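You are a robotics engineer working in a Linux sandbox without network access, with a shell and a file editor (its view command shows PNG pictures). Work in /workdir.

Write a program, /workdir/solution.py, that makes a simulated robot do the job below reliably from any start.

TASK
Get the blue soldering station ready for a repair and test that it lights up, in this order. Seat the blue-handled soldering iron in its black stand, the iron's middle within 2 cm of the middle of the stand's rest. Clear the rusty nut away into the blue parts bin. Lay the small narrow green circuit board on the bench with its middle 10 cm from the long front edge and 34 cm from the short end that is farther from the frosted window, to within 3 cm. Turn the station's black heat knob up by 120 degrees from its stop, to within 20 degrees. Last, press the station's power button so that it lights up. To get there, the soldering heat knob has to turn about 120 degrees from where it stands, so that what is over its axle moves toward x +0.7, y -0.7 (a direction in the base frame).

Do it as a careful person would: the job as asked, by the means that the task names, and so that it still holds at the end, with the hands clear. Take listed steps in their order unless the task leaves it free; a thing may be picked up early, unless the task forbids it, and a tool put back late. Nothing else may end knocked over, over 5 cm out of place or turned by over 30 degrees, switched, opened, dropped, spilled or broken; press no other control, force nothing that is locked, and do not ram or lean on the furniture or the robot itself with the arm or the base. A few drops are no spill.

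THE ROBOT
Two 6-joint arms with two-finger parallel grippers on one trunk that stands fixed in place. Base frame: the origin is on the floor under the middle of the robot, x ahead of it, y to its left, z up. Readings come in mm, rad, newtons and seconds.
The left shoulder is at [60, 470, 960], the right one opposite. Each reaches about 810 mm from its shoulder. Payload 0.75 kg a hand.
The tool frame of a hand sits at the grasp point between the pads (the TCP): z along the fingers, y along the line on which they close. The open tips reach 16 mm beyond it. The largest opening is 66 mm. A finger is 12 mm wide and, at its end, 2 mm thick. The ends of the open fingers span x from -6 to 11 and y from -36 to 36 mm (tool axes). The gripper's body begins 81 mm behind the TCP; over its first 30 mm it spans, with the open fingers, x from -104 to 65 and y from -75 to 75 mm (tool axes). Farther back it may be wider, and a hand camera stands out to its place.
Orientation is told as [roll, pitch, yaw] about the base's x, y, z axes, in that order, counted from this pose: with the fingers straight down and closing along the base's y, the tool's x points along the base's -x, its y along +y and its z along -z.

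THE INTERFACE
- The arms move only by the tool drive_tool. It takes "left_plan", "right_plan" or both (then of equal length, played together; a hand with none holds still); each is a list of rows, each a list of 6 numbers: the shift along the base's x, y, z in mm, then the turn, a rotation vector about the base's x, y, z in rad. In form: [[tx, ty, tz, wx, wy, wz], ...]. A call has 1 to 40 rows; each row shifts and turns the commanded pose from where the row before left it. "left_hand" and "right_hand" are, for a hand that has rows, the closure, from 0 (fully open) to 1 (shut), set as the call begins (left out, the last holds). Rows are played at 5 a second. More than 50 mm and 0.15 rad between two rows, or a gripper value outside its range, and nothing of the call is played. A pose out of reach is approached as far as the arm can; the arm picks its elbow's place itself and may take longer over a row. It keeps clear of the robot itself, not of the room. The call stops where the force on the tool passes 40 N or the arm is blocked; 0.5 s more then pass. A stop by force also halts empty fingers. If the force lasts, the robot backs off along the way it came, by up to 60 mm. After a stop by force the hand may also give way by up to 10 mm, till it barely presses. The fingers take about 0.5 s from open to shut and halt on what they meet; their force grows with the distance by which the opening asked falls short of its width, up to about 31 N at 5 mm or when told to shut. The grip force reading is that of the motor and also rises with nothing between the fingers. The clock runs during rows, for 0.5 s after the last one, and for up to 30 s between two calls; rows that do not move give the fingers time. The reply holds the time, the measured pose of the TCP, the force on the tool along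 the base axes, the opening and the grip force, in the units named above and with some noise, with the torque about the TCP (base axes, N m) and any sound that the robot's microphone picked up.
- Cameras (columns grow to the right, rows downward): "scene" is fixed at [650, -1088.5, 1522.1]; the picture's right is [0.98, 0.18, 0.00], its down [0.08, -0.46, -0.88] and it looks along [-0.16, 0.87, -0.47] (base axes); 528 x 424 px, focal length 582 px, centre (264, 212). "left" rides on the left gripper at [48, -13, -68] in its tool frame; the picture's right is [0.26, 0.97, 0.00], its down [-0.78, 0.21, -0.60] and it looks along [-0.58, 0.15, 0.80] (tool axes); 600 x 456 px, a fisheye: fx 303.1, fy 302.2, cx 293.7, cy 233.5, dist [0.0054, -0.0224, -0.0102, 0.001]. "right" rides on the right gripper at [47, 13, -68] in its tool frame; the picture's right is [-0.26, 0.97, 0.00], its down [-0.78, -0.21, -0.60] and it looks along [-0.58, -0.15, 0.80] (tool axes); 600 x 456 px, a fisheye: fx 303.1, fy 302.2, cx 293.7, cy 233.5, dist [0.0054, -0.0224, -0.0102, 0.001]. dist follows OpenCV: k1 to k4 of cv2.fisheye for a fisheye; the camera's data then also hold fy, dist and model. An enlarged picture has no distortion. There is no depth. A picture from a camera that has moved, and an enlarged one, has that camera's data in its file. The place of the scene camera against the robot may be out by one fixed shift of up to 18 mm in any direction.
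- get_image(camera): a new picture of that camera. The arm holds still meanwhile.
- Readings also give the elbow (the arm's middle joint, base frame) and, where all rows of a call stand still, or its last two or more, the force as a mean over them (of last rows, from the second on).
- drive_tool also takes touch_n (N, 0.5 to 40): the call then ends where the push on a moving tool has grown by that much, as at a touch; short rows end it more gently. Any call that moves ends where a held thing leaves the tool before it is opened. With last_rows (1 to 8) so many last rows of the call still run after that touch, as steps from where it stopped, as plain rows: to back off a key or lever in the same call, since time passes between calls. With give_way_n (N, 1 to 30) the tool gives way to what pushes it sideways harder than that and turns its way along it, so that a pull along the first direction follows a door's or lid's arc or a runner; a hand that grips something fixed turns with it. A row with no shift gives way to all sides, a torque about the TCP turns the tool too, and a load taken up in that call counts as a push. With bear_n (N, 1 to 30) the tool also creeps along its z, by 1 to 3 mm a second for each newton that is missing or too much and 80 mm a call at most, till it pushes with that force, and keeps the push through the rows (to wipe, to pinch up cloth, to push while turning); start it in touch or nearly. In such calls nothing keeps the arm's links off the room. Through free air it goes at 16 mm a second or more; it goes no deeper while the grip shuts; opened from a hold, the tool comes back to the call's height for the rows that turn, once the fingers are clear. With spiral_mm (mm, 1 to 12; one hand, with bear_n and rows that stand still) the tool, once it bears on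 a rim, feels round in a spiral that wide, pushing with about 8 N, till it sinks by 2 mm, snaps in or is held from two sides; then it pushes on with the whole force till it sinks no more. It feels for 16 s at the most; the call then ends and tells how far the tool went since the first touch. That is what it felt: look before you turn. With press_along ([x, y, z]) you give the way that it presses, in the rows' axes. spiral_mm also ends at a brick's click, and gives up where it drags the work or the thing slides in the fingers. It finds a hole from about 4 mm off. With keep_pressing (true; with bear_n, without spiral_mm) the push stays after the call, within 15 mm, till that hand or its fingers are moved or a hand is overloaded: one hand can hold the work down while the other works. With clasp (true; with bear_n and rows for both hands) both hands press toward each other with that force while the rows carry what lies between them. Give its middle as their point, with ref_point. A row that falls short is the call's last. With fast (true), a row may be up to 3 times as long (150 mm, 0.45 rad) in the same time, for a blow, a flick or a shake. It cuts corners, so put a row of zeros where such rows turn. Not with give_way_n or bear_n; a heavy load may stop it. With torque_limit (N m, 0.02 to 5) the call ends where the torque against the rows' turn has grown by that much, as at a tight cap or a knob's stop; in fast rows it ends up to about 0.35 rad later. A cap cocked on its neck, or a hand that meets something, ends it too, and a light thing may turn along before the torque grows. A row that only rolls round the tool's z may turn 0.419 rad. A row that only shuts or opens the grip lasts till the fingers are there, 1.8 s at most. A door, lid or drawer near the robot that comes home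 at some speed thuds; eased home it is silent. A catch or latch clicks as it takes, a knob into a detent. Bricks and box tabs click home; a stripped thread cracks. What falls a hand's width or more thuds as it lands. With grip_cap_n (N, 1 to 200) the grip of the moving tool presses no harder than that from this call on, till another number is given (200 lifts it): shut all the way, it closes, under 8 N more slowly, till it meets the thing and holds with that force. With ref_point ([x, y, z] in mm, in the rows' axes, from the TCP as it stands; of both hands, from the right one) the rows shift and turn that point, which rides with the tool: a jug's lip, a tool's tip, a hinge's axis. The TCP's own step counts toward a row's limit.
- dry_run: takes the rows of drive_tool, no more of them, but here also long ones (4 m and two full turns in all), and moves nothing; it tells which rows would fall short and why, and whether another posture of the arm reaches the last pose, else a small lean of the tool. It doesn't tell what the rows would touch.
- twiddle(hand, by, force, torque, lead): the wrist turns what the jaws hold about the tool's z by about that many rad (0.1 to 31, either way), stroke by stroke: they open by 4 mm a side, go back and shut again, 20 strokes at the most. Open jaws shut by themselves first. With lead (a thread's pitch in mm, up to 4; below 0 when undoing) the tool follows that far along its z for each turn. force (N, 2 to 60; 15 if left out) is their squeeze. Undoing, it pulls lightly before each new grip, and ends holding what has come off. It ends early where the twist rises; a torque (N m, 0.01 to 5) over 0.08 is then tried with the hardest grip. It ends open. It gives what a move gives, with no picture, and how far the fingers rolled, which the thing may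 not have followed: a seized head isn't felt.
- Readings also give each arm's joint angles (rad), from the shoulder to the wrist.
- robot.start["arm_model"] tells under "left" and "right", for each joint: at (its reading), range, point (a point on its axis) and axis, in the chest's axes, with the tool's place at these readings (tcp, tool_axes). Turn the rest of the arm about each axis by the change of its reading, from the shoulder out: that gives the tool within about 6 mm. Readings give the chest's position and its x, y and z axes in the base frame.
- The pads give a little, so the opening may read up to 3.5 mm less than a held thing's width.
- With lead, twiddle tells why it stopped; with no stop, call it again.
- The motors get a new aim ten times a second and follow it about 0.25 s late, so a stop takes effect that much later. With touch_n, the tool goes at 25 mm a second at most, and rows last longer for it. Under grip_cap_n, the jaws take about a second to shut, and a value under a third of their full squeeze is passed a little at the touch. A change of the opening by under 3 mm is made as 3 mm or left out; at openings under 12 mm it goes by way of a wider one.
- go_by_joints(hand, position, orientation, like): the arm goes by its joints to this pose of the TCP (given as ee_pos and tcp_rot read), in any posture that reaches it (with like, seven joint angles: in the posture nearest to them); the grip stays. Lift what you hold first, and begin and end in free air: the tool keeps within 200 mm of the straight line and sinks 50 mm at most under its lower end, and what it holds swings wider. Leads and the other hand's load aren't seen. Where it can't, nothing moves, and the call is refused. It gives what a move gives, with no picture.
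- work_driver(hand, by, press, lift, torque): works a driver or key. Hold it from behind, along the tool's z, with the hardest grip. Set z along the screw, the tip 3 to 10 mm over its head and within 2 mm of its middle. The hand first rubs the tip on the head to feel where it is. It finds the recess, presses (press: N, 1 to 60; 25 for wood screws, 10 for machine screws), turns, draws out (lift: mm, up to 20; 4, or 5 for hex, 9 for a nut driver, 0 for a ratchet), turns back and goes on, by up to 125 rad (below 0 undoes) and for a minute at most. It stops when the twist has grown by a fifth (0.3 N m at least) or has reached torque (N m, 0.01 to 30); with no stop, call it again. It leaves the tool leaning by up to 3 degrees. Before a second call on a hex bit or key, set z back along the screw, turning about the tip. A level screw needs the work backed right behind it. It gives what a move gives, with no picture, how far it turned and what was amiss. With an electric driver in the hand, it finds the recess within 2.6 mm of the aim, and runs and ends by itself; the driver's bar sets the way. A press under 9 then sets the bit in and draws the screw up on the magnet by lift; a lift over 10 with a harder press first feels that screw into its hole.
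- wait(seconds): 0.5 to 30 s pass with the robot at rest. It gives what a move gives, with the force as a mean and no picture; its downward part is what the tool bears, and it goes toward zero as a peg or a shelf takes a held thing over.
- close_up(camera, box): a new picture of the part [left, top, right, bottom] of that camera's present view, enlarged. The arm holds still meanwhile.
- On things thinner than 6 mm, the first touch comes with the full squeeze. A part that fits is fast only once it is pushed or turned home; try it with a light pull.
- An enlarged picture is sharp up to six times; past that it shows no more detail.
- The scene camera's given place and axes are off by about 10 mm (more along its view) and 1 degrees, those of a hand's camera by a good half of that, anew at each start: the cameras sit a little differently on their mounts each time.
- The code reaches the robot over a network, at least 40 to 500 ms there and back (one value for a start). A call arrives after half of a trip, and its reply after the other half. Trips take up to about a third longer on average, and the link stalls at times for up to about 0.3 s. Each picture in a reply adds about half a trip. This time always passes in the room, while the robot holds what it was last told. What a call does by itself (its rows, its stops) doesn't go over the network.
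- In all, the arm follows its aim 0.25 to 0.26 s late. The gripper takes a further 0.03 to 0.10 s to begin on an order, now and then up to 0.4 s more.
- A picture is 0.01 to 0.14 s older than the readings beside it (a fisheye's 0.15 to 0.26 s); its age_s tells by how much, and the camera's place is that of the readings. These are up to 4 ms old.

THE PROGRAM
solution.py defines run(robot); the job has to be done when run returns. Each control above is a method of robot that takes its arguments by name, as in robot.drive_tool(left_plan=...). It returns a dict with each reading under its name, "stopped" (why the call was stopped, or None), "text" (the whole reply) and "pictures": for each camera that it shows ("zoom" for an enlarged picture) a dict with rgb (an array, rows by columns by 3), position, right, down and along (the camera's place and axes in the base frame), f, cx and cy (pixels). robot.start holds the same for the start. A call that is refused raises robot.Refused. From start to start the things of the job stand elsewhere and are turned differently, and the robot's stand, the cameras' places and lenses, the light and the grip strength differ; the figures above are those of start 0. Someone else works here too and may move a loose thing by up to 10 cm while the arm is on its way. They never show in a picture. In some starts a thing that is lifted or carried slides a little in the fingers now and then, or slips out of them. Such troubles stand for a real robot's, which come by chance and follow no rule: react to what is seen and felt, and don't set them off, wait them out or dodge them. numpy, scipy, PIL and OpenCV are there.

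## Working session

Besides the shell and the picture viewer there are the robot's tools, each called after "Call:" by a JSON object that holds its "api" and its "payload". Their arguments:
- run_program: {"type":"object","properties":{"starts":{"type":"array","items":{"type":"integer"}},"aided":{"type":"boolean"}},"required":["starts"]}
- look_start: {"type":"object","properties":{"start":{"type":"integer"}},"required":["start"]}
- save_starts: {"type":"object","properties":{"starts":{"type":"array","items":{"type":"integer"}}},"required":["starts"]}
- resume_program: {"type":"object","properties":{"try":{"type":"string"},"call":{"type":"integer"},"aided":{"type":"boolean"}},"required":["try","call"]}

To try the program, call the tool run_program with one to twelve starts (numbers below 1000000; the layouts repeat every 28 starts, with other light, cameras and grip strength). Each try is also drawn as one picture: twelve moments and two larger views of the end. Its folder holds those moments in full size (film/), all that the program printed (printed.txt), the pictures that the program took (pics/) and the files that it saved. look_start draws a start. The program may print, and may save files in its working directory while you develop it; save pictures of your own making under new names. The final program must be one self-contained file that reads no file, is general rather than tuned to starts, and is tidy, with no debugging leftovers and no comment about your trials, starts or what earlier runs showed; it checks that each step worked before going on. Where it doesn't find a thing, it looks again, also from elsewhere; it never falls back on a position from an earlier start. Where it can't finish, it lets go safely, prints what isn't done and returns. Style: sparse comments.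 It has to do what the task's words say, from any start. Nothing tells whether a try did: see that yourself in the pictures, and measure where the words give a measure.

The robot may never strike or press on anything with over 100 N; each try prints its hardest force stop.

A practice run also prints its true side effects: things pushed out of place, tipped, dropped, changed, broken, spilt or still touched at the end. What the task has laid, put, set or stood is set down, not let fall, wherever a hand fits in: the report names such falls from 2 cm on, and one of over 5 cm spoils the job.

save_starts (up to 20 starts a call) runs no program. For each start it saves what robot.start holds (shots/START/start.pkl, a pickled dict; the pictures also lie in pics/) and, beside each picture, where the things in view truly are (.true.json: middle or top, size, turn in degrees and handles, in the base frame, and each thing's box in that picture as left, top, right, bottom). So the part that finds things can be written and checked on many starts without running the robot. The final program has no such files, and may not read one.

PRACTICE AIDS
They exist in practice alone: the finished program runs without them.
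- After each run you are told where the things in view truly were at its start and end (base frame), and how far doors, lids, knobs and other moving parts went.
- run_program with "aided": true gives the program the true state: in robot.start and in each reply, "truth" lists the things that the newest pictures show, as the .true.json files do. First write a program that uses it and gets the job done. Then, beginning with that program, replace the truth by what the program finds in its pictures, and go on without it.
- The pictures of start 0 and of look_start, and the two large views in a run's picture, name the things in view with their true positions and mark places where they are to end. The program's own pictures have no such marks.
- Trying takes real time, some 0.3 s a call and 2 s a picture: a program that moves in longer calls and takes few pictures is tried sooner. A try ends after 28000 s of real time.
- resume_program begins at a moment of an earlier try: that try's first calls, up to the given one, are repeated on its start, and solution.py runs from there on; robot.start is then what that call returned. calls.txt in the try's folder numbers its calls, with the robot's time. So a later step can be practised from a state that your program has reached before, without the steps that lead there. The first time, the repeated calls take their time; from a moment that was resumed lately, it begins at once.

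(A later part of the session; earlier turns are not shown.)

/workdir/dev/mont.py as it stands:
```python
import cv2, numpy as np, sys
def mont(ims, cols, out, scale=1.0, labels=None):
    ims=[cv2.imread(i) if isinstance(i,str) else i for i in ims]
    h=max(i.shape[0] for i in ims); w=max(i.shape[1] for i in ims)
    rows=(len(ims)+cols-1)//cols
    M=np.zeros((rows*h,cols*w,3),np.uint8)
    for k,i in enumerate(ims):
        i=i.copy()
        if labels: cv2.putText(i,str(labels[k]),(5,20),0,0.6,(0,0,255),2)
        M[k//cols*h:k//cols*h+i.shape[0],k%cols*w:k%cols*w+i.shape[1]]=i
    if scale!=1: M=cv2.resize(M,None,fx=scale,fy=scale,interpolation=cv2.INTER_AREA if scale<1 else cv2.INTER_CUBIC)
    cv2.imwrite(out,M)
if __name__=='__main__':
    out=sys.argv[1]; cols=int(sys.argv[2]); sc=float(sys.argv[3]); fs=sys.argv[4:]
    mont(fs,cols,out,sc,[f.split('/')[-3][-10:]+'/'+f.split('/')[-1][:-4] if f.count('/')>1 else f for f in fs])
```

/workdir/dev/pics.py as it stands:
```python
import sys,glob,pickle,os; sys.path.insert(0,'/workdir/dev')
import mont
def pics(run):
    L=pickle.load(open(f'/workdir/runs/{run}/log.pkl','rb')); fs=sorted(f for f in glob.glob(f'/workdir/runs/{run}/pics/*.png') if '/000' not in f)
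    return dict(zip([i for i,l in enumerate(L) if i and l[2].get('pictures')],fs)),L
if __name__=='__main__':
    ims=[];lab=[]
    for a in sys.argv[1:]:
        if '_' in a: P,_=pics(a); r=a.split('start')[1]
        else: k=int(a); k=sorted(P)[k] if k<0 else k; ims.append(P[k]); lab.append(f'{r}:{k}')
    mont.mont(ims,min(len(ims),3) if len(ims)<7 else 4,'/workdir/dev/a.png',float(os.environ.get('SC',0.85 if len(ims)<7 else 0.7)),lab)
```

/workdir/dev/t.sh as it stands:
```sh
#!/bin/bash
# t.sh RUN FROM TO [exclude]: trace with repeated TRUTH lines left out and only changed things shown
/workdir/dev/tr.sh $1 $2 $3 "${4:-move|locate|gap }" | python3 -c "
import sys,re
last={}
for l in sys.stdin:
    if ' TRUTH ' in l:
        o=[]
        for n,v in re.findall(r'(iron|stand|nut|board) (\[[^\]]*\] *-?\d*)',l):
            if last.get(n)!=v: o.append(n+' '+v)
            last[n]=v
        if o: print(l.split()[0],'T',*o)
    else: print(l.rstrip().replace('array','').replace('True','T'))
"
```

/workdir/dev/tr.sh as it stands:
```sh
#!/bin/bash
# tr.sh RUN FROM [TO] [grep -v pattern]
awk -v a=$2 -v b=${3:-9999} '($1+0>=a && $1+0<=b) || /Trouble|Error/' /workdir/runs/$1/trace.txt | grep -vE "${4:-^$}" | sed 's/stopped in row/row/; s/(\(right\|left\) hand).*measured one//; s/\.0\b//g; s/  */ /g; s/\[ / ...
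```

```bash
cd /workdir; dev/t.sh 019_start5 0 200 'locate|gap .* ->' | cut -c1-170
```

```text
3 T iron [533,-244,911] -45 stand [394,-109,931] -55 nut [449,28,906] -42 board [317,-91,903] 45
4 move R 11 at [499 -322 1094] err [-0.1 0 -0.5] F [-22 -7 -12] gap 65.9
6 move R 7 at [483 -195 1078] err [0.2 -0.3 -0.2] F [-19 -14 -11] gap 65.9
8 move R 8 at [336 -190 1090] err [0.2 0.1 0.4] F [15 14 9] gap 65.9
10 move R 6 at [320 -84 1079] err [-0.8 0.2 -0.7] F [-13 -21 -13] gap 65.9
11 find bin T [101.5 385.3 62 ] yaw 90 q 0.94 seen 1.00 moved None
11 find stand T [132.8 106 31 ] yaw 80 q 1.16 seen 1.00 moved None
11 find iron T [326.5 107.4 11 ] yaw 1 q 0.81 seen 1.00 moved None
11 find nut T [76.7 240.1 6 ] yaw -24 q 0.55 seen 1.00 moved None
11 find cboard T [64.8 64.1 3.5] yaw 90 q 0.89 seen 1.00 moved None
11 ##### make_room
11 ##### seat_iron
11 iron_way cost 0.7 gap 50 z [0 0 -10] x [10 0.1 0 ]
13 move R 21 at [533 -240 962] err [0.6 -0 -0.5] F [-6 -2 2] gap 49.9
14 find iron T [327 107.9 11 ] yaw 1 q 0.77 seen 1.00 moved [0.5 0.5 0 ]
15 move R 4 at [534 -239 936] err [0.9 0.3 1 ] F [6 2 7] gap 49.9
16 move R 4 at [534 -239 917] err [0.6 0.2 0.3] F [-1 -1 4] gap 49.9
17 seat_way cost 0.4 gap 36 z [0.2 1 -9.9] x [-1.8 -9.8 -1 ]
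18 move R 34 at [404 -107 988] err [1.2 0.7 0 ] F [2 2 5] gap 16.8
19 T iron [395,-109,981] -145
19 load iron was [7.3 0 6.1] now [7.3 0 6.1] turn [0 0 0] q 0.00 KEPT
19 ##### hunt stand
20 move R 11 at [442 -205 1079] err [0.8 -0.4 -1.4] F [-4 -2 -11] gap 16.8
21 T iron [432,-208,1073] -134
21 load iron was [7.3 0 6.1] now [7.3 0 6.1] turn [0 0 0] q 0.00 KEPT
21 find stand T [133.1 107.4 31 ] yaw 81 q 1.17 seen 0.84 moved [0.3 1.5 0 ]
21 seat_way cost 0.4 gap 36 z [0.2 1 -9.9] x [-1.7 -9.8 -1 ]
22 move R 11 at [405 -105 988] err [0.9 1.2 0.4] F [3 4 6] gap 16.8
23 T iron [394,-108,981] -144
23 load iron was [7.3 0 6.1] now [7.3 0 6.1] turn [0 0 0] q 0.00 KEPT
24 move R 4 at [404 -106 963] err [0.7 0.9 -0.2] F [3 3 6] gap 16.8
26 move R 6 calls 2 at [406 -106 944] err [2 0.8 3.1] F [4 3 11] gap 16.8
27 move R 7 at [396 -112 943] err [1.7 1.3 1.5] F [17 17 2] gap 16.8
29 move R 6 at [390 -114 987] err [-0.4 1.2 -1 ] F [-1 -2 -8] gap 35.9
31 move R 9 at [358 -76 1079] err [-0.3 0.6 -0.4] F [-17 -23 -14] gap 65.9
32 T iron [386,-115,936] -145
33 move R 15 at [434 -150 1080] err [0.3 1.2 0.6] F [15 14 7] gap 65.9
34 find stand T [132.2 105.6 31 ] yaw 80 q 0.89 seen 0.61 moved [-0.8 -1.9 0 ]
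34 find iron T [131.2 95.8 35.4] yaw -99 q 0.92 seen 1.00 moved [0.3 -0 -0.4]
34 iron_offset [-9.7 -0.8 4.4] strayed 1 ('q 0.92','dir',([-9.9,-0.2,-1.2]))
34 ##### bin_nut
35 move R 19 at [351 -422 1146] err [1.2 0.8 0.7] F [15 3 9] gap 65.9
39 move L 10 at [379 90 1101] err [0.2 0.4 -1 ] F [-13 16 -10] gap 65.9
41 move L 7 at [318 -13 1076] err [0.9 -2.3 0.3] F [4 -7 8] gap 65.9
42 find bin T [102 384.3 62 ] yaw 90 q 0.94 seen 1.00 moved [0.5 -1 0 ]
42 find cboard T [65.3 64.1 3.5] yaw 90 q 0.90 seen 1.00 moved [0.5 -0 0 ]
42 find nut T [76.7 239.9 6 ] yaw 30 q 0.50 seen 1.00 moved [-0.1 -0.2 0 ]
42 nut_way cost 22.4 gap 46 z [2.9 4.6 -8.4] x [6.5 5.5 5.2]
45 move L 39 calls 2 at [418 18 948] err [-0.7 -0.5 -4.3] F [2 -6 5] gap 46
46 find nut T [76.8 240.6 6 ] yaw 37 q 0.58 seen 1.00 moved [0.2 0.7 0 ]
47 move L 4 at [434 20 929] err [-0.1 -0.5 -0.7] F [-11 21 -2] gap 46
48 move L 4 at [442 21 916] err [-1.4 -1.7 1.4] F [-0 -4 8] gap 45.6
49 bin_way cost 8.4 gap 32 z [5 1.5 -8.5] x [-8.7 0.9 -4.9]
50 STOP row 14 [[-0.2,2.9,-2.8],[2,-1.3,0.8]]
51 STOP row 7 [[-1.3,4.7,-4.1],[0.6,-0.8,0.2]]
52 STOP row 5 [[-1.6,8.4,-4.7],[2,-1.1,-0.4]]
57 STOP row 3 [[14.6,-14.2,7.3],[-0.1,-0.7,-0.1]]
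58 move L 49 calls 9 at [603 66 1089] err [-6.2 -5.7 8.9] F [-10 3 -12] gap 23
59 T iron [463,-68,928] -151 nut [604,55,1073] 55
59 load nut was [4.1 -0.1 14 ] now [7.6 -0.1 14 ] turn [-0 -0 -0] q 0.50
59 ##### hunt bin
60 move L 13 at [432 79 1061] err [12.6 9.9 -13.6] F [24 -24 1] gap 23
61 T iron [435,-53,927] -115 nut [428,83,1044] 74
61 load nut was [7.6 -0.1 14 ] now [7.6 -0.1 14 ] turn [0 0 0] q 0.50 KEPT
61 find bin T [39 414.2 62 ] yaw 86 q 0.91 seen 0.68 moved [-63.1 29.9 0 ]
61 bin_way cost 1 gap 32 z [3.1 -0.2 -9.5] x [-9.5 0.7 -3.1]
63 move L 16 calls 2 at [581 139 1082] err [-1.9 0.6 -0.5] F [-26 12 -14] gap 23
64 T iron [461,12,936] -116 nut [578,132,1066] 56
64 load nut was [7.6 -0.1 14 ] now [7.6 -0.1 14 ] turn [0 0 0] q 0.50 KEPT
64 ##### hunt bin
65 move L 12 at [425 114 1068] err [9.1 3.6 -9.6] F [19 -15 -6] gap 23
66 T iron [459,-5,913] -81 nut [417,117,1053] 78
66 load nut was [7.6 -0.1 14 ] now [7.6 -0.1 14 ] turn [0 0 0] q 0.50 KEPT
66 find bin T [7.7 508.7 62 ] yaw 94 q 0.99 seen 0.60 moved [-31.3 94.5 0 ]
66 bin_way cost 1 gap 32 z [3.1 0.2 -9.5] x [-9.5 -0.6 -3.1]
70 move L 16 calls 4 at [629 227 1081] err [-2.1 -4.6 -0.8] F [26 -24 11] gap 23
71 T iron [480,57,913] -121 nut [627,217,1066] 63
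71 load nut was [7.6 -0.1 14 ] now [7.6 -0.1 14 ] turn [0 0 0] q 0.50 KEPT
71 ##### hunt bin
72 move L 12 at [476 184 1072] err [6.6 2.2 -6.4] F [26 -18 2] gap 23
73 T iron [464,56,911] -98 nut [467,184,1055] 85
73 load nut was [7.6 -0.1 14 ] now [7.6 -0.1 14 ] turn [0 0 0] q 0.50 KEPT
73 find bin T [-0.8 524.7 62 ] yaw 96 q 0.85 seen 0.58 moved [-8.5 16 0 ]
73 bin_way cost 1 gap 32 z [3.1 0.3 -9.5] x [-9.5 -0.9 -3.1]
77 move L 13 calls 4 at [636 247 1082] err [-1.6 -3.7 -0.3] F [13 -19 2] gap 23
78 T iron [474,83,920] -124 nut [635,238,1066] 65
78 load nut was [7.6 -0.1 14 ] now [7.6 -0.1 14 ] turn [0 0 0] q 0.50 KEPT
82 move L 4 calls 4 at [634 249 1050] err [-1 -3.4 5 ] F [-21 2 -6] gap 23
86 move L 6 calls 4 at [634 263 1001] err [2.6 7.5 1 ] F [3 -12 8] gap 2.3
90 move L 5 calls 4 at [625 247 960] err [-3.2 -11.9 5.5] F [-6 -15 18] gap 2.3
92 move L 7 calls 2 at [621 240 952] err [-5.1 -19.7 19.9] F [-7 -12 19] gap 2.3
97 move L 2 calls 4 at [628 256 959] err [0.7 -2.5 4.7] F [7 -9 12] gap 33.1
98 T iron [476,86,919] -126 nut [622,272,914] 168
98 shows_nut T
100 move L 5 calls 2 at [631 256 998] err [-0.1 0.2 -1.3] F [-12 4 -2] gap 32.4
102 move L 5 calls 2 at [634 252 1044] err [-0.5 -0.9 -0.5] F [2 -2 -5] gap 32.4
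106 move L 4 calls 4 at [635 246 1080] err [-2.2 -4.1 -2.1] F [5 -11 -6] gap 33.5
107 move L 21 at [353 427 1151] err [3.3 4 5.9] F [12 -3 6] gap 32.4
107 ##### keep_iron
109 move R 22 at [358 -75 1076] err [1.5 2.1 -3.5] F [-16 -22 -12] gap 65.9
110 T iron [650,297,120] -19 nut [-1232,793,10] 170
111 move R 15 at [435 -150 1077] err [2.6 1.8 -1.9] F [20 20 11] gap 65.9
112 T iron [650,298,120] -19
112 find stand T [132.4 105 31 ] yaw 79 q 1.00 seen 0.62 moved [0.2 -0.5 0 ]
112 find iron False [131.2 95.8 35.4] yaw -99 q 0.92 seen 1.00 moved [0 0 0]
112 ##### hunt iron
113 move R 7 at [443 -192 1078] err [1.9 0.9 -2.5] F [15 11 4] gap 65.9
114 T iron [613,346,120] 25
114 find iron False [131.2 95.8 35.4] yaw -99 q 0.92 seen 1.00 moved [0 0 0]
115 move R 13 at [315 -64 1077] err [1.7 2.1 -3.2] F [-13 -22 -14] gap 65.9
116 T iron [623,335,120] 10
116 find iron False [131.2 95.8 35.4] yaw -99 q 0.92 seen 1.00 moved [0 0 0]
117 move R 9 at [336 -135 1078] err [2.7 1 -2 ] F [5 9 0] gap 65.9
118 T iron [613,346,120] 25
118 find iron False [131.2 95.8 35.4] yaw -99 q 0.92 seen 1.00 moved [0 0 0]
119 move R 9 at [396 -65 1072] err [2.2 1.9 -3.6] F [-17 -20 -12] gap 65.9
120 T iron [622,334,120] 9
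120 find iron T [-8.4 297.3 11 ] yaw -89 q 0.83 seen 0.80 moved [-139.7 201.4 -24.4]
120 iron_offset [161.2 175.6 -20 ] strayed 1 ('q 0.83','dir',([-9.8,-2 ,0 ]))
122 move R 8 at [395 -130 1078] err [1.9 1.9 -1.8] F [13 14 5] gap 65.9
123 T iron [635,317,120] -7
124 move R 15 at [357 -49 1076] err [2.1 1.4 -1.8] F [17 23 11] gap 65.9
125 T iron [634,319,120] -5
125 find stand T [133.2 105.4 31 ] yaw 79 q 1.13 seen 1.00 moved [0.8 0.3 0 ]
125 find iron T [-19.9 292.2 11 ] yaw -96 q 0.97 seen 0.89 moved [-11.5 -5.1 0 ]
125 iron_offset [151.9 187.9 -20 ] strayed 1 ('q 0.97','dir',([-10 ,-0.9,0 ]))
125 ##### seat_iron
125 iron_way cost 31.6 gap 50 z [-0.7 6 -8 ] x [-1.9 -7.9 -5.8]
127 move R 14 at [413 113 954] err [1 1.6 -3.4] F [-16 -30 -5] gap 49.9
128 T iron [631,322,120] -3
128 find iron T [-31.7 282.5 11 ] yaw -88 q 0.99 seen 0.93 moved [-11.8 -9.8 0 ]
128 iron_way cost 29.3 gap 50 z [-0.9 5.9 -8.1] x [-0.3 -8.1 -5.9]
129 move R 5 at [398 118 953] err [0.7 1.7 -2.7] F [14 26 0] gap 49.9
130 find iron T [-34.4 274.9 11 ] yaw -69 q 0.96 seen 0.95 moved [-2.7 -7.6 0 ]
130 iron_way cost 27.2 gap 50 z [-2 5.5 -8.1] x [2.8 -7.6 -5.9]
131 move R 8 at [394 114 952] err [1.7 1.1 -2.5] F [15 28 1] gap 49.9
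132 find iron T [-20.9 268.7 11 ] yaw -70 q 0.93 seen 0.97 moved [13.5 -6.2 0 ]
132 iron_way cost 25.2 gap 50 z [-2 5.5 -8.1] x [2.7 -7.6 -5.9]
133 move R 5 at [400 100 953] err [1.9 1 -2 ] F [17 30 2] gap 49.9
134 find iron T [-15.2 264.3 11 ] yaw -69 q 0.89 seen 0.98 moved [5.7 -4.3 0 ]
136 move R 3 calls 2 at [407 108 933] err [1.3 1.2 0.4] F [18 31 2] gap 49.9
137 move R 4 at [412 117 918] err [1.9 1.2 -0.2] F [-17 -30 -1] gap 49.9
140 move R 6 at [396 99 951] err [1.5 1 -2.8] F [18 30 3] gap 49.9
140 ##### hunt iron
141 move R 13 at [416 -23 1071] err [1.8 0.9 -2.3] F [7 10 -1] gap 49.9
142 find iron False [-15.2 264.3 11 ] yaw -69 q 0.89 seen 0.98 moved [0 0 0]
143 move R 12 at [292 74 1074] err [0.4 -0.5 1.5] F [-1 -3 -6] gap 49.9
144 find iron T [-40.8 308.6 11 ] yaw -59 q 0.63 seen 1.00 moved [-25.7 44.3 0 ]
144 iron_way cost 97.9 gap 42 z [-1.2 6.1 -7.8] x [-5.4 6.2 5.7]
144 ##### slide iron
144 drag_way cost 25.7 gap 36 z [0.7 7.2 -6.9] x [6.8 -5.4 -5 ]
146 move R 18 at [390 145 947] err [0.6 0.9 -4.8] F [-4 -13 2] gap 35.9
147 find iron T [-33.6 270.5 11 ] yaw -78 q 0.92 seen 0.97 moved [7.3 -38.1 0 ]
147 drag_way cost 10 gap 36 z [-1.2 5.8 -8.1] x [1.7 -7.9 -5.9]
148 move R 13 at [389 110 952] err [1 -0.4 -2.8] F [2 5 -5] gap 35.9
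149 find iron T [-26.3 264.4 11 ] yaw -89 q 0.97 seen 0.96 moved [7.2 -6.2 0 ]
151 move R 4 calls 2 at [399 114 933] err [0.1 1 0.4] F [16 33 1] gap 35.9
152 move R 4 at [406 123 916] err [1.6 1.2 -2.8] F [-17 -32 -4] gap 35.9
155 move R 6 at [391 107 950] err [2.2 1.3 -2.8] F [16 32 3] gap 35.9
155 ##### hunt iron
156 move R 13 at [410 -15 1074] err [2.6 1.4 0.8] F [12 15 4] gap 35.9
157 find iron False [-26.3 264.4 11 ] yaw -89 q 0.97 seen 0.96 moved [0 0 0]
158 move R 12 at [286 83 1063] err [1.8 1.5 -9.2] F [2 3 3] gap 35.9
159 find iron False [-26.3 264.4 11 ] yaw -89 q 0.97 seen 0.96 moved [0 0 0]
160 move R 15 at [335 -135 1078] err [2.4 1.1 -1.6] F [14 19 7] gap 35.9
161 find iron T [-65.8 287.8 11 ] yaw -114 q 0.97 seen 0.96 moved [-39.4 23.4 0 ]
161 drag_way cost 17.3 gap 36 z [-0.1 6.5 -7.6] x [5.2 6.5 5.5]
162 move R 35 at [370 138 945] err [1.5 0.5 -3.5] F [-11 -27 -2] gap 35.9
163 find iron T [-25.9 332.2 11 ] yaw -53 q 0.79 seen 0.98 moved [39.9 44.5 0 ]
163 drag_way cost 29.2 gap 30 z [0.3 7.6 -6.5] x [-7.6 4.4 4.8]
166 move R 53 calls 2 at [421 141 943] err [2.8 0.7 -1.1] F [-6 -12 1] gap 30
167 find iron T [-45.8 348.6 11 ] yaw -63 q 0.87 seen 0.89 moved [-19.9 16.3 0 ]
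168 move L 4 at [350 427 1155] err [0.3 4.5 10.3] F [5 -1 7] gap 32.4
169 move R 35 at [352 -423 1142] err [2.2 -0.2 -2.8] F [13 4 7] gap 30
calls 170 real 791 cpu 48
```

View /workdir/runs/019_start5/film.png

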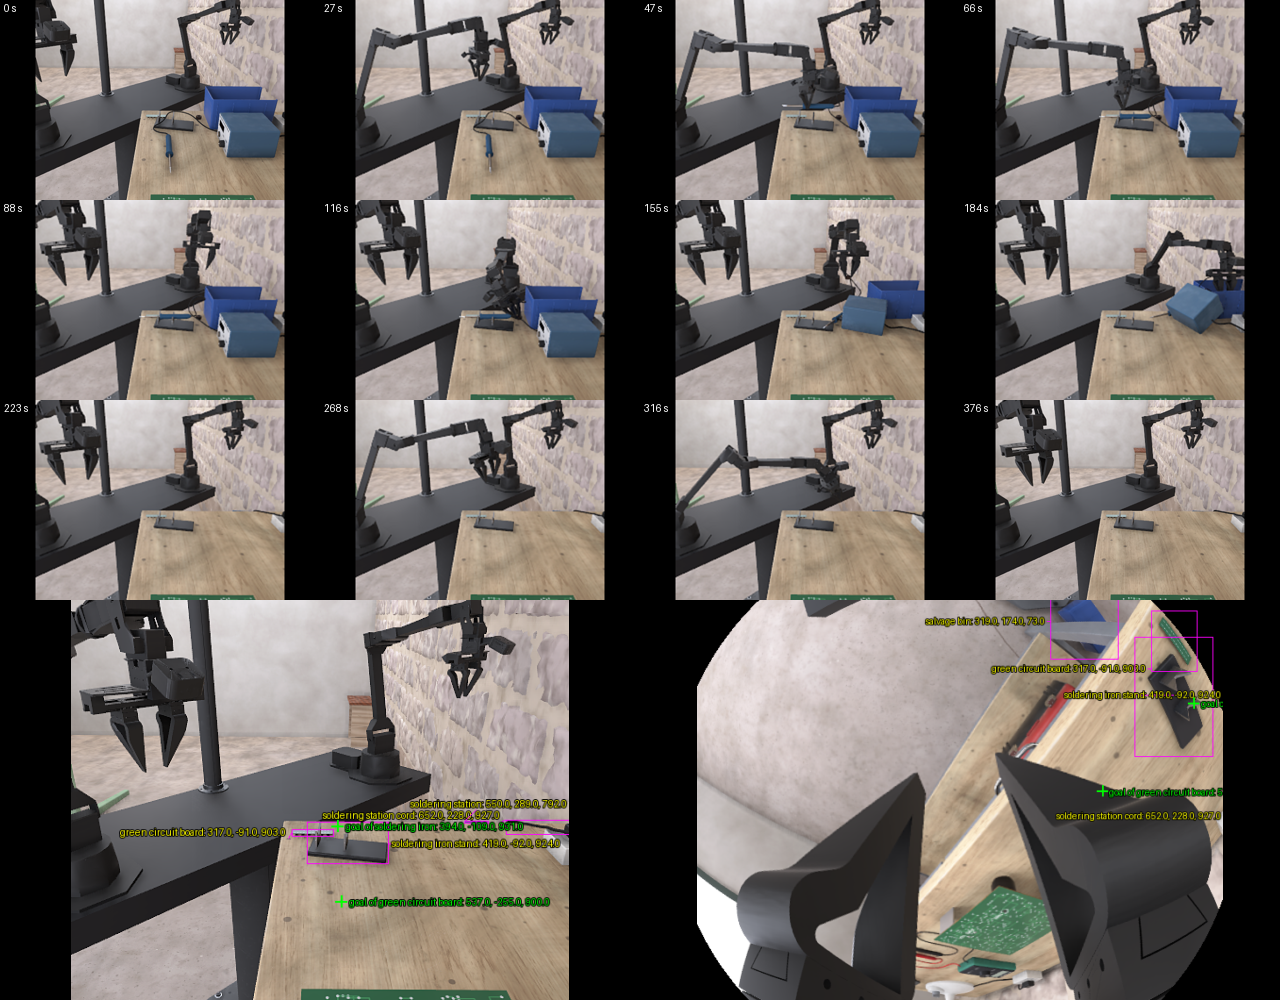

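```bash
cd /workdir; python3 dev/pics.py 019_start5 34 40 42 46 59 61; dev/t.sh 019_start9 30 200 'locate|gap .* ->' | cut -c1-150 | head -70
```

```text
30 move R 4 at [660 -236 924] err [-1.3 0 2.7] F [-15 -6 1] gap 34.9
31 seat_way cost 0.3 gap 36 z [-1 0.7 -9.9] x [2.9 -9.5 -1 ]
32 STOP row 16 [[-0.7,0.4,-1.2],[3,3,2.3]]
32 move R 22 at [470 -187 985] err [81.4 11.3 -11 ] F [3 3 2] gap 0 row 16
32 ##### set_down
35 move R 22 at [350 -162 1081] err [0.8 0.2 0.5] F [0 -1 -9] gap 65.9
36 T iron [524,-201,911] -92 stand [388,-196,931] -29 nut [388,-60,906] 114 board [311,-35,903] 45
37 move R 15 at [426 -238 1080] err [-0.4 -0.4 -0.2] F [-12 -6 -6] gap 65.9
38 find stand T [191.1 38.9 31 ] yaw 107 q 1.10 seen 1.00 moved [-0.2 -0.1 0 ]
38 find iron T [291.3 132 11 ] yaw -44 q 0.76 seen 1.00 moved [45.8 27.8 -58.3]
38 iron_offset [61.3 -122.2 -20 ] strayed 1 ('q 0.76','dir',([-8.8,-4.8,0 ]))
38 iron_way cost 0.7 gap 50 z [0 0 -10] x [7.1 -7.1 0 ]
40 move R 12 at [522 -197 963] err [-0.1 0.3 0.8] F [-24 -12 -6] gap 50
41 find iron T [291.3 132 11 ] yaw -46 q 0.76 seen 1.00 moved [0.1 0.1 0 ]
42 move R 4 at [523 -195 936] err [0.2 2.1 1.1] F [0 -0 4] gap 50
43 move R 4 at [522 -198 917] err [-0.6 -0.1 -0 ] F [7 5 6] gap 50
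44 seat_way cost 0.4 gap 36 z [-0.3 1 -9.9] x [2.8 -9.5 -1 ]
45 move R 20 at [384 -199 986] err [-3 0 -1.7] F [-3 -3 1] gap 16.9
46 T iron [383,-199,979] -119 nut [383,-53,906] 107
46 load iron was [7 0 5.7] now [7.1 0 4.4] turn [0 10.3 -0 ] q 0.87
46 ##### hunt stand
47 move R 11 at [467 -265 1078] err [0.9 1.9 -1.7] F [-21 -8 -14] gap 16.9
48 T iron [465,-266,1074] -107
48 load iron was [7.1 0 4.4] now [7.1 0 4.4] turn [0 0 0] q 0.87 KEPT
48 find stand T [190.7 39.3 31 ] yaw 106 q 1.10 seen 0.65 moved [-0.4 0.4 0 ]
48 seat_way cost 2.1 gap 36 z [-0.8 2.7 -9.6] x [2.6 -9.2 -2.8]
49 move R 11 at [388 -199 987] err [0.7 -0.6 0.1] F [16 9 1] gap 16.9
50 T iron [387,-201,979] -120
50 load iron was [7.1 0 4.4] now [7.1 0 4.4] turn [0 0 0] q 0.87 KEPT
51 move R 4 at [388 -200 962] err [0.6 -1.1 -0.6] F [2 0 6] gap 16.9
53 move R 6 calls 2 at [387 -198 943] err [0.3 0.3 2.3] F [-0 -1 12] gap 16.9
54 move R 6 at [382 -208 942] err [0.7 0.3 1.8] F [15 10 0] gap 16.9
56 move R 6 at [375 -220 986] err [-0.7 0 0.6] F [1 1 -10] gap 36
58 move R 13 at [349 -162 1080] err [-0.9 -0.5 -0 ] F [-10 -10 -8] gap 65.9
59 T iron [382,-209,936] -119 stand [388,-197,931] -29 nut [380,-51,906] 109 board [311,-35,903] 47
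60 move R 15 at [427 -237 1080] err [0.2 -0.3 0.2] F [-18 -9 -11] gap 65.9
61 find stand T [191.3 37.4 31 ] yaw 106 q 0.78 seen 0.57 moved [0.5 -1.9 0 ]
61 find iron T [194.7 26.6 36.1] yaw -73 q 0.92 seen 1.00 moved [-0.1 0.1 -0.1]
61 iron_offset [-11.3 -0.4 5.1] strayed 2 ('q 0.92','dir',([-9.9,-0.1,-1 ]))
61 ##### bin_nut
62 move R 20 at [350 -422 1147] err [-0.1 0.9 2.1] F [12 2 7] gap 65.9
66 move L 10 at [370 87 1103] err [0.9 -0 1.2] F [-4 6 -1] gap 65.9
68 move L 7 at [309 -13 1075] err [0 1.8 -0.2] F [-8 16 -6] gap 65.9
69 find bin T [101.8 384.5 62 ] yaw 90 q 0.93 seen 1.00 moved [2 -1 0]
69 find cboard T [23 99.2 3.5] yaw 92 q 0.85 seen 1.00 moved [-0.5 0 0 ]
69 find nut False [100.3 137.6 6 ] yaw 78 q 0.73 seen 1.00 moved [0 0 0]
69 nut_way cost 11 gap 46 z [3 -0.4 -9.5] x [9.1 3.3 2.7]
72 move L 48 calls 2 at [377 -52 964] err [2.1 -0.4 4.4] F [-4 6 2] gap 46.1
73 find nut T [83.7 136.4 6 ] yaw 69 q 0.45 seen 1.00 moved [-16.6 -1.2 0 ]
73 nut_way cost 11.3 gap 46 z [2.7 0.4 -9.6] x [9.5 1.3 2.8]
74 move L 6 at [361 -46 957] err [-0.2 -0.5 0.1] F [15 -27 2] gap 46.1
75 find nut T [83.2 136.6 6 ] yaw 65 q 0.53 seen 1.00 moved [-0.5 0.2 0 ]
76 move L 4 at [369 -49 931] err [1 0.2 -0.1] F [-1 1 5] gap 46.1
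77 move L 4 at [372 -51 915] err [0.8 1 1.4] F [-2 2 5] gap 46.1
78 bin_way cost 6.7 gap 32 z [4.1 1.5 -9 ] x [-9.1 0.8 -4 ]
80 move L 60 calls 2 at [589 78 1081] err [-1.6 -0.1 3.5] F [0 -1 4] gap 23
81 T iron [460,-72,966] -117 nut [597,83,1073] -95
81 load nut was [4.2 -0 10.5] now [4.2 -0 10.5] turn [0 0 0] q 0.00 KEPT
81 ##### hunt bin
82 move L 13 at [410 68 1075] err [-0.7 1.3 -0.4] F [18 -20 7] gap 23
83 T iron [422,-82,934] -92 nut [412,73,1064] -74
83 load nut was [4.2 -0 10.5] now [4.2 -0 10.5] turn [0 0 0] q 0.00 KEPT
83 find bin T [100.8 387.5 62 ] yaw 89 q 0.91 seen 0.61 moved [-1 3 0]
83 bin_way cost 6.4 gap 32 z [4.1 1.5 -9 ] x [-9.1 1 -4 ]
84 move L 13 at [588 78 1079] err [-3.2 -2 1.7] F [-15 9 -3] gap 22.7
85 T iron [459,-69,965] -108 nut [596,85,1069] -100
85 load nut was [4.2 -0 10.5] now [4.2 -0 10.5] turn [0 0 0] q 0.00 KEPT
86 move L 4 at [590 81 1039] err [-1.4 0.6 -1.1] F [-8 5 0] gap 22.7
89 move L 5 calls 3 at [591 80 993] err [-0.9 -0.2 -1.4] F [6 -6 7] gap 22.7
91 move L 5 calls 2 at [592 81 951] err [0.5 0.7 1.6] F [7 -8 8] gap 22.7
```

View /workdir/dev/a.png

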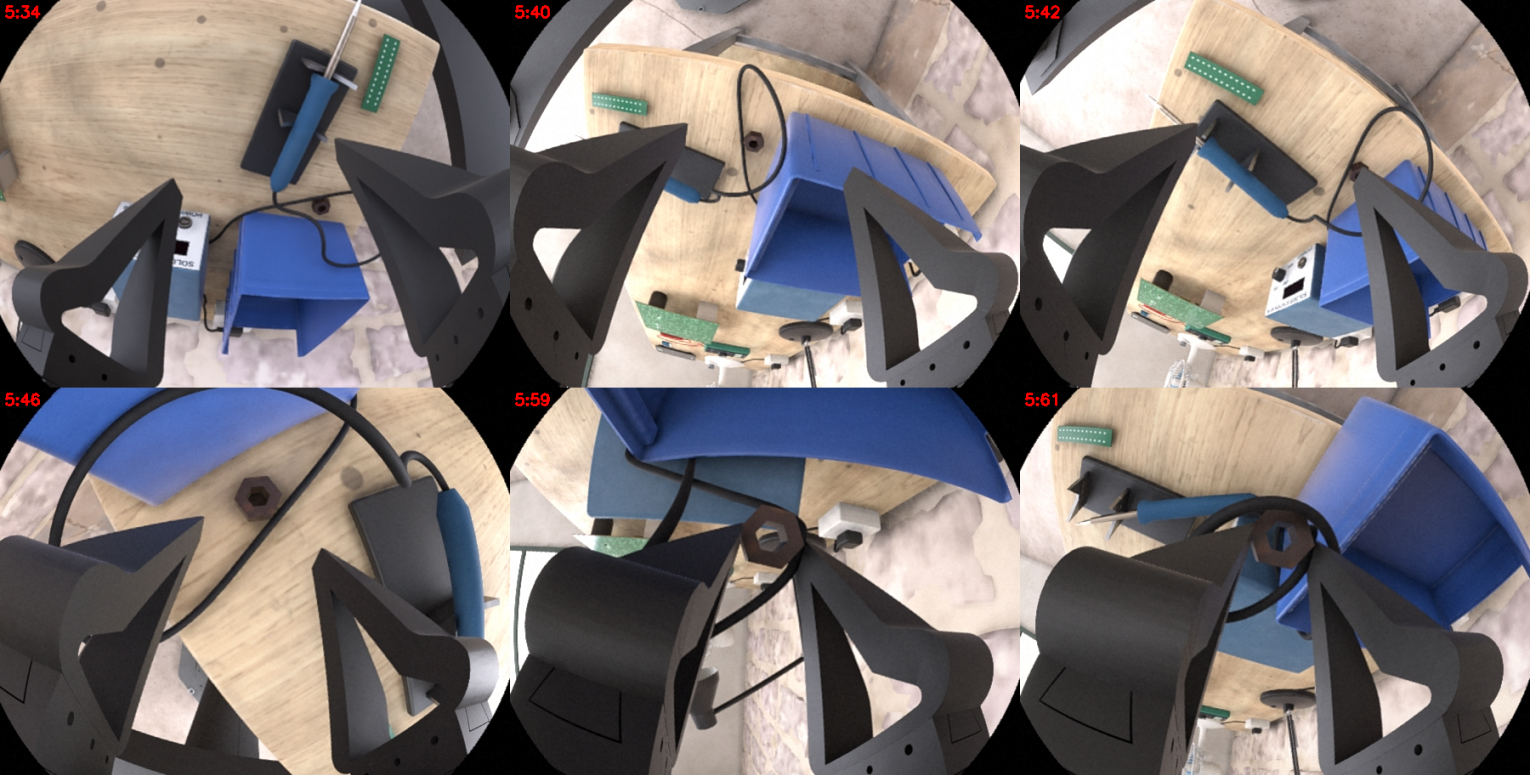

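```bash
cd /workdir; python3 dev/pics.py 019_start9 61 67 69 75 81 83
```

```text
(no output)
```

View /workdir/dev/a.png

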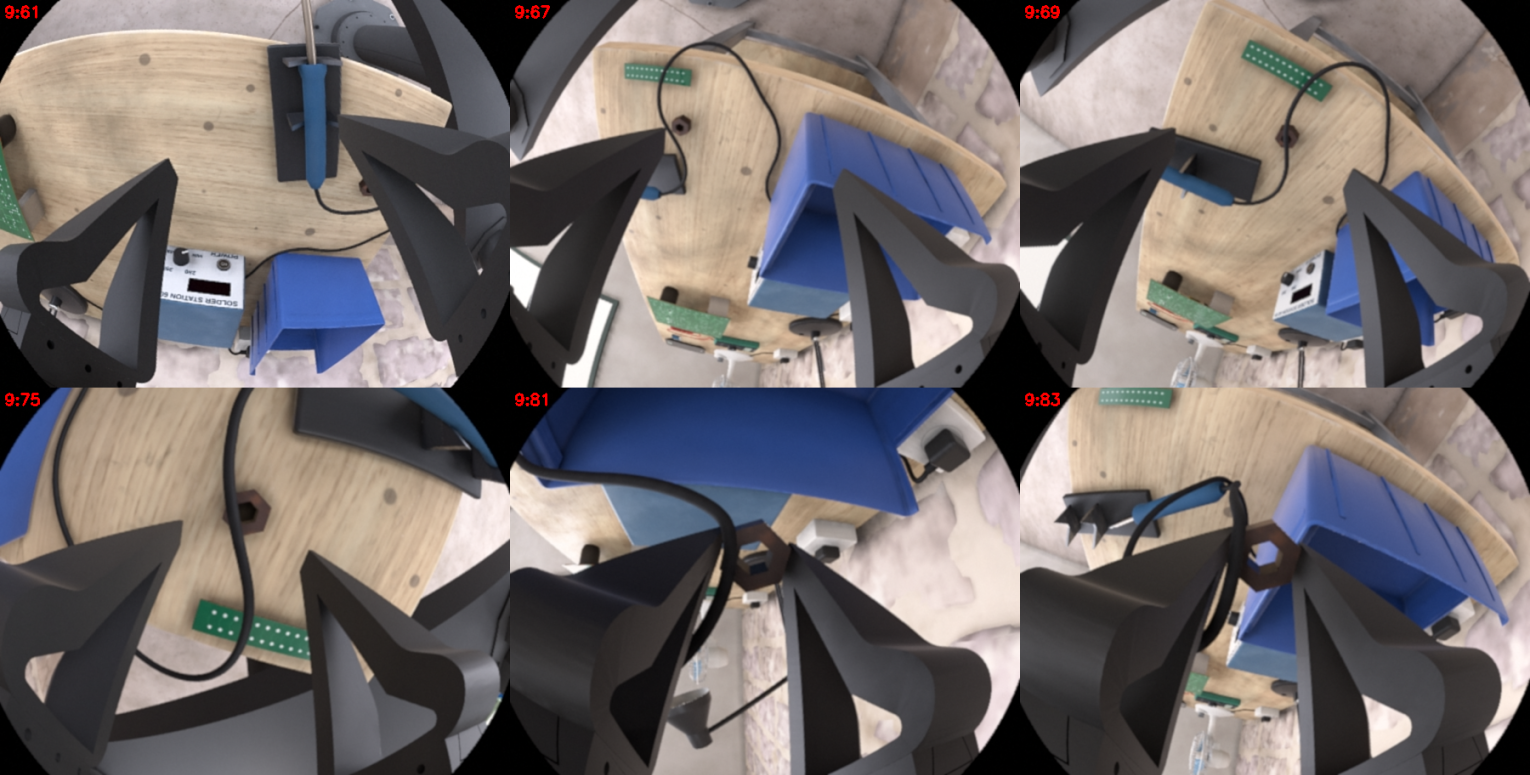

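```bash
cd /workdir; dev/t.sh 018_start16 0 300 'locate|gap .* ->|  move ' | cut -c1-130 | grep -v '^[0-9]* move' | awk '/bin_nut/{f=1} f' | head -50; python3 - <<'E'
import sys; sys.path.insert(0,'/workdir/dev')
from pics import pics
for r in ('018_start16','018_start17','018_start21','018_start6'):
    print(r, sorted(pics(r)[0]))
E
```

```text
48 ##### bin_nut
56 find bin T [102.8 383.9 62 ] yaw 90 q 0.93 seen 1.00 moved [2.5 -1 0 ]
56 find cboard T [89.5 133.5 3.5] yaw 90 q 0.78 seen 1.00 moved [0 -0.5 0 ]
56 find nut T [30.4 56 6 ] yaw 177 q 0.47 seen 1.00 moved [0 0.2 0 ]
56 nut_way cost 0.6 gap 46 z [1.4 -0.1 -9.9] x [9.9 -0.4 1.4]
60 find nut T [30.4 56 6 ] yaw 177 q 0.72 seen 1.00 moved [0 0 0]
63 bin_way cost 7.3 gap 32 z [4.1 1.6 -9 ] x [-9.1 0.7 -4 ]
66 T nut [600,77,1066] -136
66 load nut was [3.1 0.1 10.5] now [3.1 0.1 10.5] turn [0 0 0] q 0.00 KEPT
66 ##### hunt bin
68 T nut [413,68,1063] -134
68 load nut was [3.1 0.1 10.5] now [3.1 0.1 10.5] turn [0 0 0] q 0.00 KEPT
68 find bin T [103.3 387.4 62 ] yaw 89 q 0.91 seen 0.61 moved [0.5 3.5 0 ]
68 bin_way cost 7.4 gap 32 z [4.1 1.5 -9 ] x [-9.1 0.9 -4 ]
70 T nut [600,84,1067] -138
70 load nut was [3.1 0.1 10.5] now [3.1 0.1 10.5] turn [0 0 0] q 0.00 KEPT
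78 T nut [606,81,910] -140
78 shows_nut T
84 ##### keep_iron
89 find stand T [160.5 82.5 31 ] yaw -87 q 0.72 seen 0.78 moved [-1 0.4 0 ]
89 find iron T [162.6 73.7 37.1] yaw -85 q 0.86 seen 1.00 moved [-0.2 -1.6 0.2]
89 iron_offset [8.9 1.6 6.1] strayed 6 ('q 0.86','dir',([10 ,0.4,-0.8]))
89 ##### lay_board
89 board_way cost 9.2 gap 37 z [1 2.4 -9.6] x [0.3 -9.7 -2.4]
92 find cboard T [89.5 135 3.5] yaw 90 q 0.77 seen 1.00 moved [-0 1.5 0 ]
95 lay_way cost 0 gap 34 z [1 2.5 -9.6] x [0.3 -9.7 -2.4]
97 T iron [425,-149,930] 175 stand [389,-124,931] 152 board [535,-259,930] 47
97 load cboard was [-17.8 0.1 21 ] now [-19.4 0.1 21.4] turn [0 1.1 0 ] q 0.78
104 T iron [425,-149,929] 175 board [510,-248,910] 56
104 find cboard False [341.4 100.2 5.2] yaw 90 q 0.00 seen 0.00 moved [0 0 0]
104 ##### hunt cboard
106 find cboard False [341.4 100.2 5.2] yaw 90 q 0.00 seen 0.00 moved [0 0 0]
108 find cboard False [341.4 100.2 5.2] yaw 90 q 0.00 seen 0.00 moved [0 0 0]
110 find cboard False [341.4 100.2 5.2] yaw 90 q 0.00 seen 0.00 moved [0 0 0]
112 find cboard False [341.4 100.2 5.2] yaw 90 q 0.00 seen 0.00 moved [0 0 0]
114 find cboard False [341.4 100.2 5.2] yaw 90 q 0.00 seen 0.00 moved [0 0 0]
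116 find cboard False [341.4 100.2 5.2] yaw 90 q 0.00 seen 0.00 moved [0 0 0]
118 find cboard False [341.4 100.2 5.2] yaw 90 q 0.00 seen 0.00 moved [0 0 0]
calls 121 real 442 cpu 37
018_start16 [3, 5, 7, 9, 11, 14, 19, 26, 29, 34, 36, 38, 46, 48, 52, 54, 56, 60, 66, 68, 70, 78, 87, 89, 92, 97, 104, 106, 108, 110, 112, 114, 116, 118]
018_start17 [3, 5, 7, 9, 11, 14, 16, 18, 26, 29, 35, 37, 39, 48, 50, 53, 61, 63, 69, 72, 75, 77, 79, 82]
018_start21 [3, 5, 7, 9, 11, 14, 22, 25, 31, 33, 35, 45, 47, 51, 53, 55, 58, 64, 66, 68, 80, 87, 89, 93, 101, 111, 114, 116, 119, 128, 136, 146, 148, 157, 159, 170, 172, 181, 190, 199, 207, 216, 218, 226, 233, 242]
018_start6 [3, 5, 7, 9, 11, 14, 22, 24, 26, 35, 37, 41, 43, 45, 48, 57, 59, 61, 70, 80, 82, 85, 90, 97, 100, 102, 105, 113, 115, 123, 126, 128, 131, 143, 146, 148]
```

```bash
cd /workdir; python3 dev/pics.py 018_start16 87 89 92 97 104 018_start17 37 39 48 53 018_start21 33 87 101
```

```text
(no output)
```

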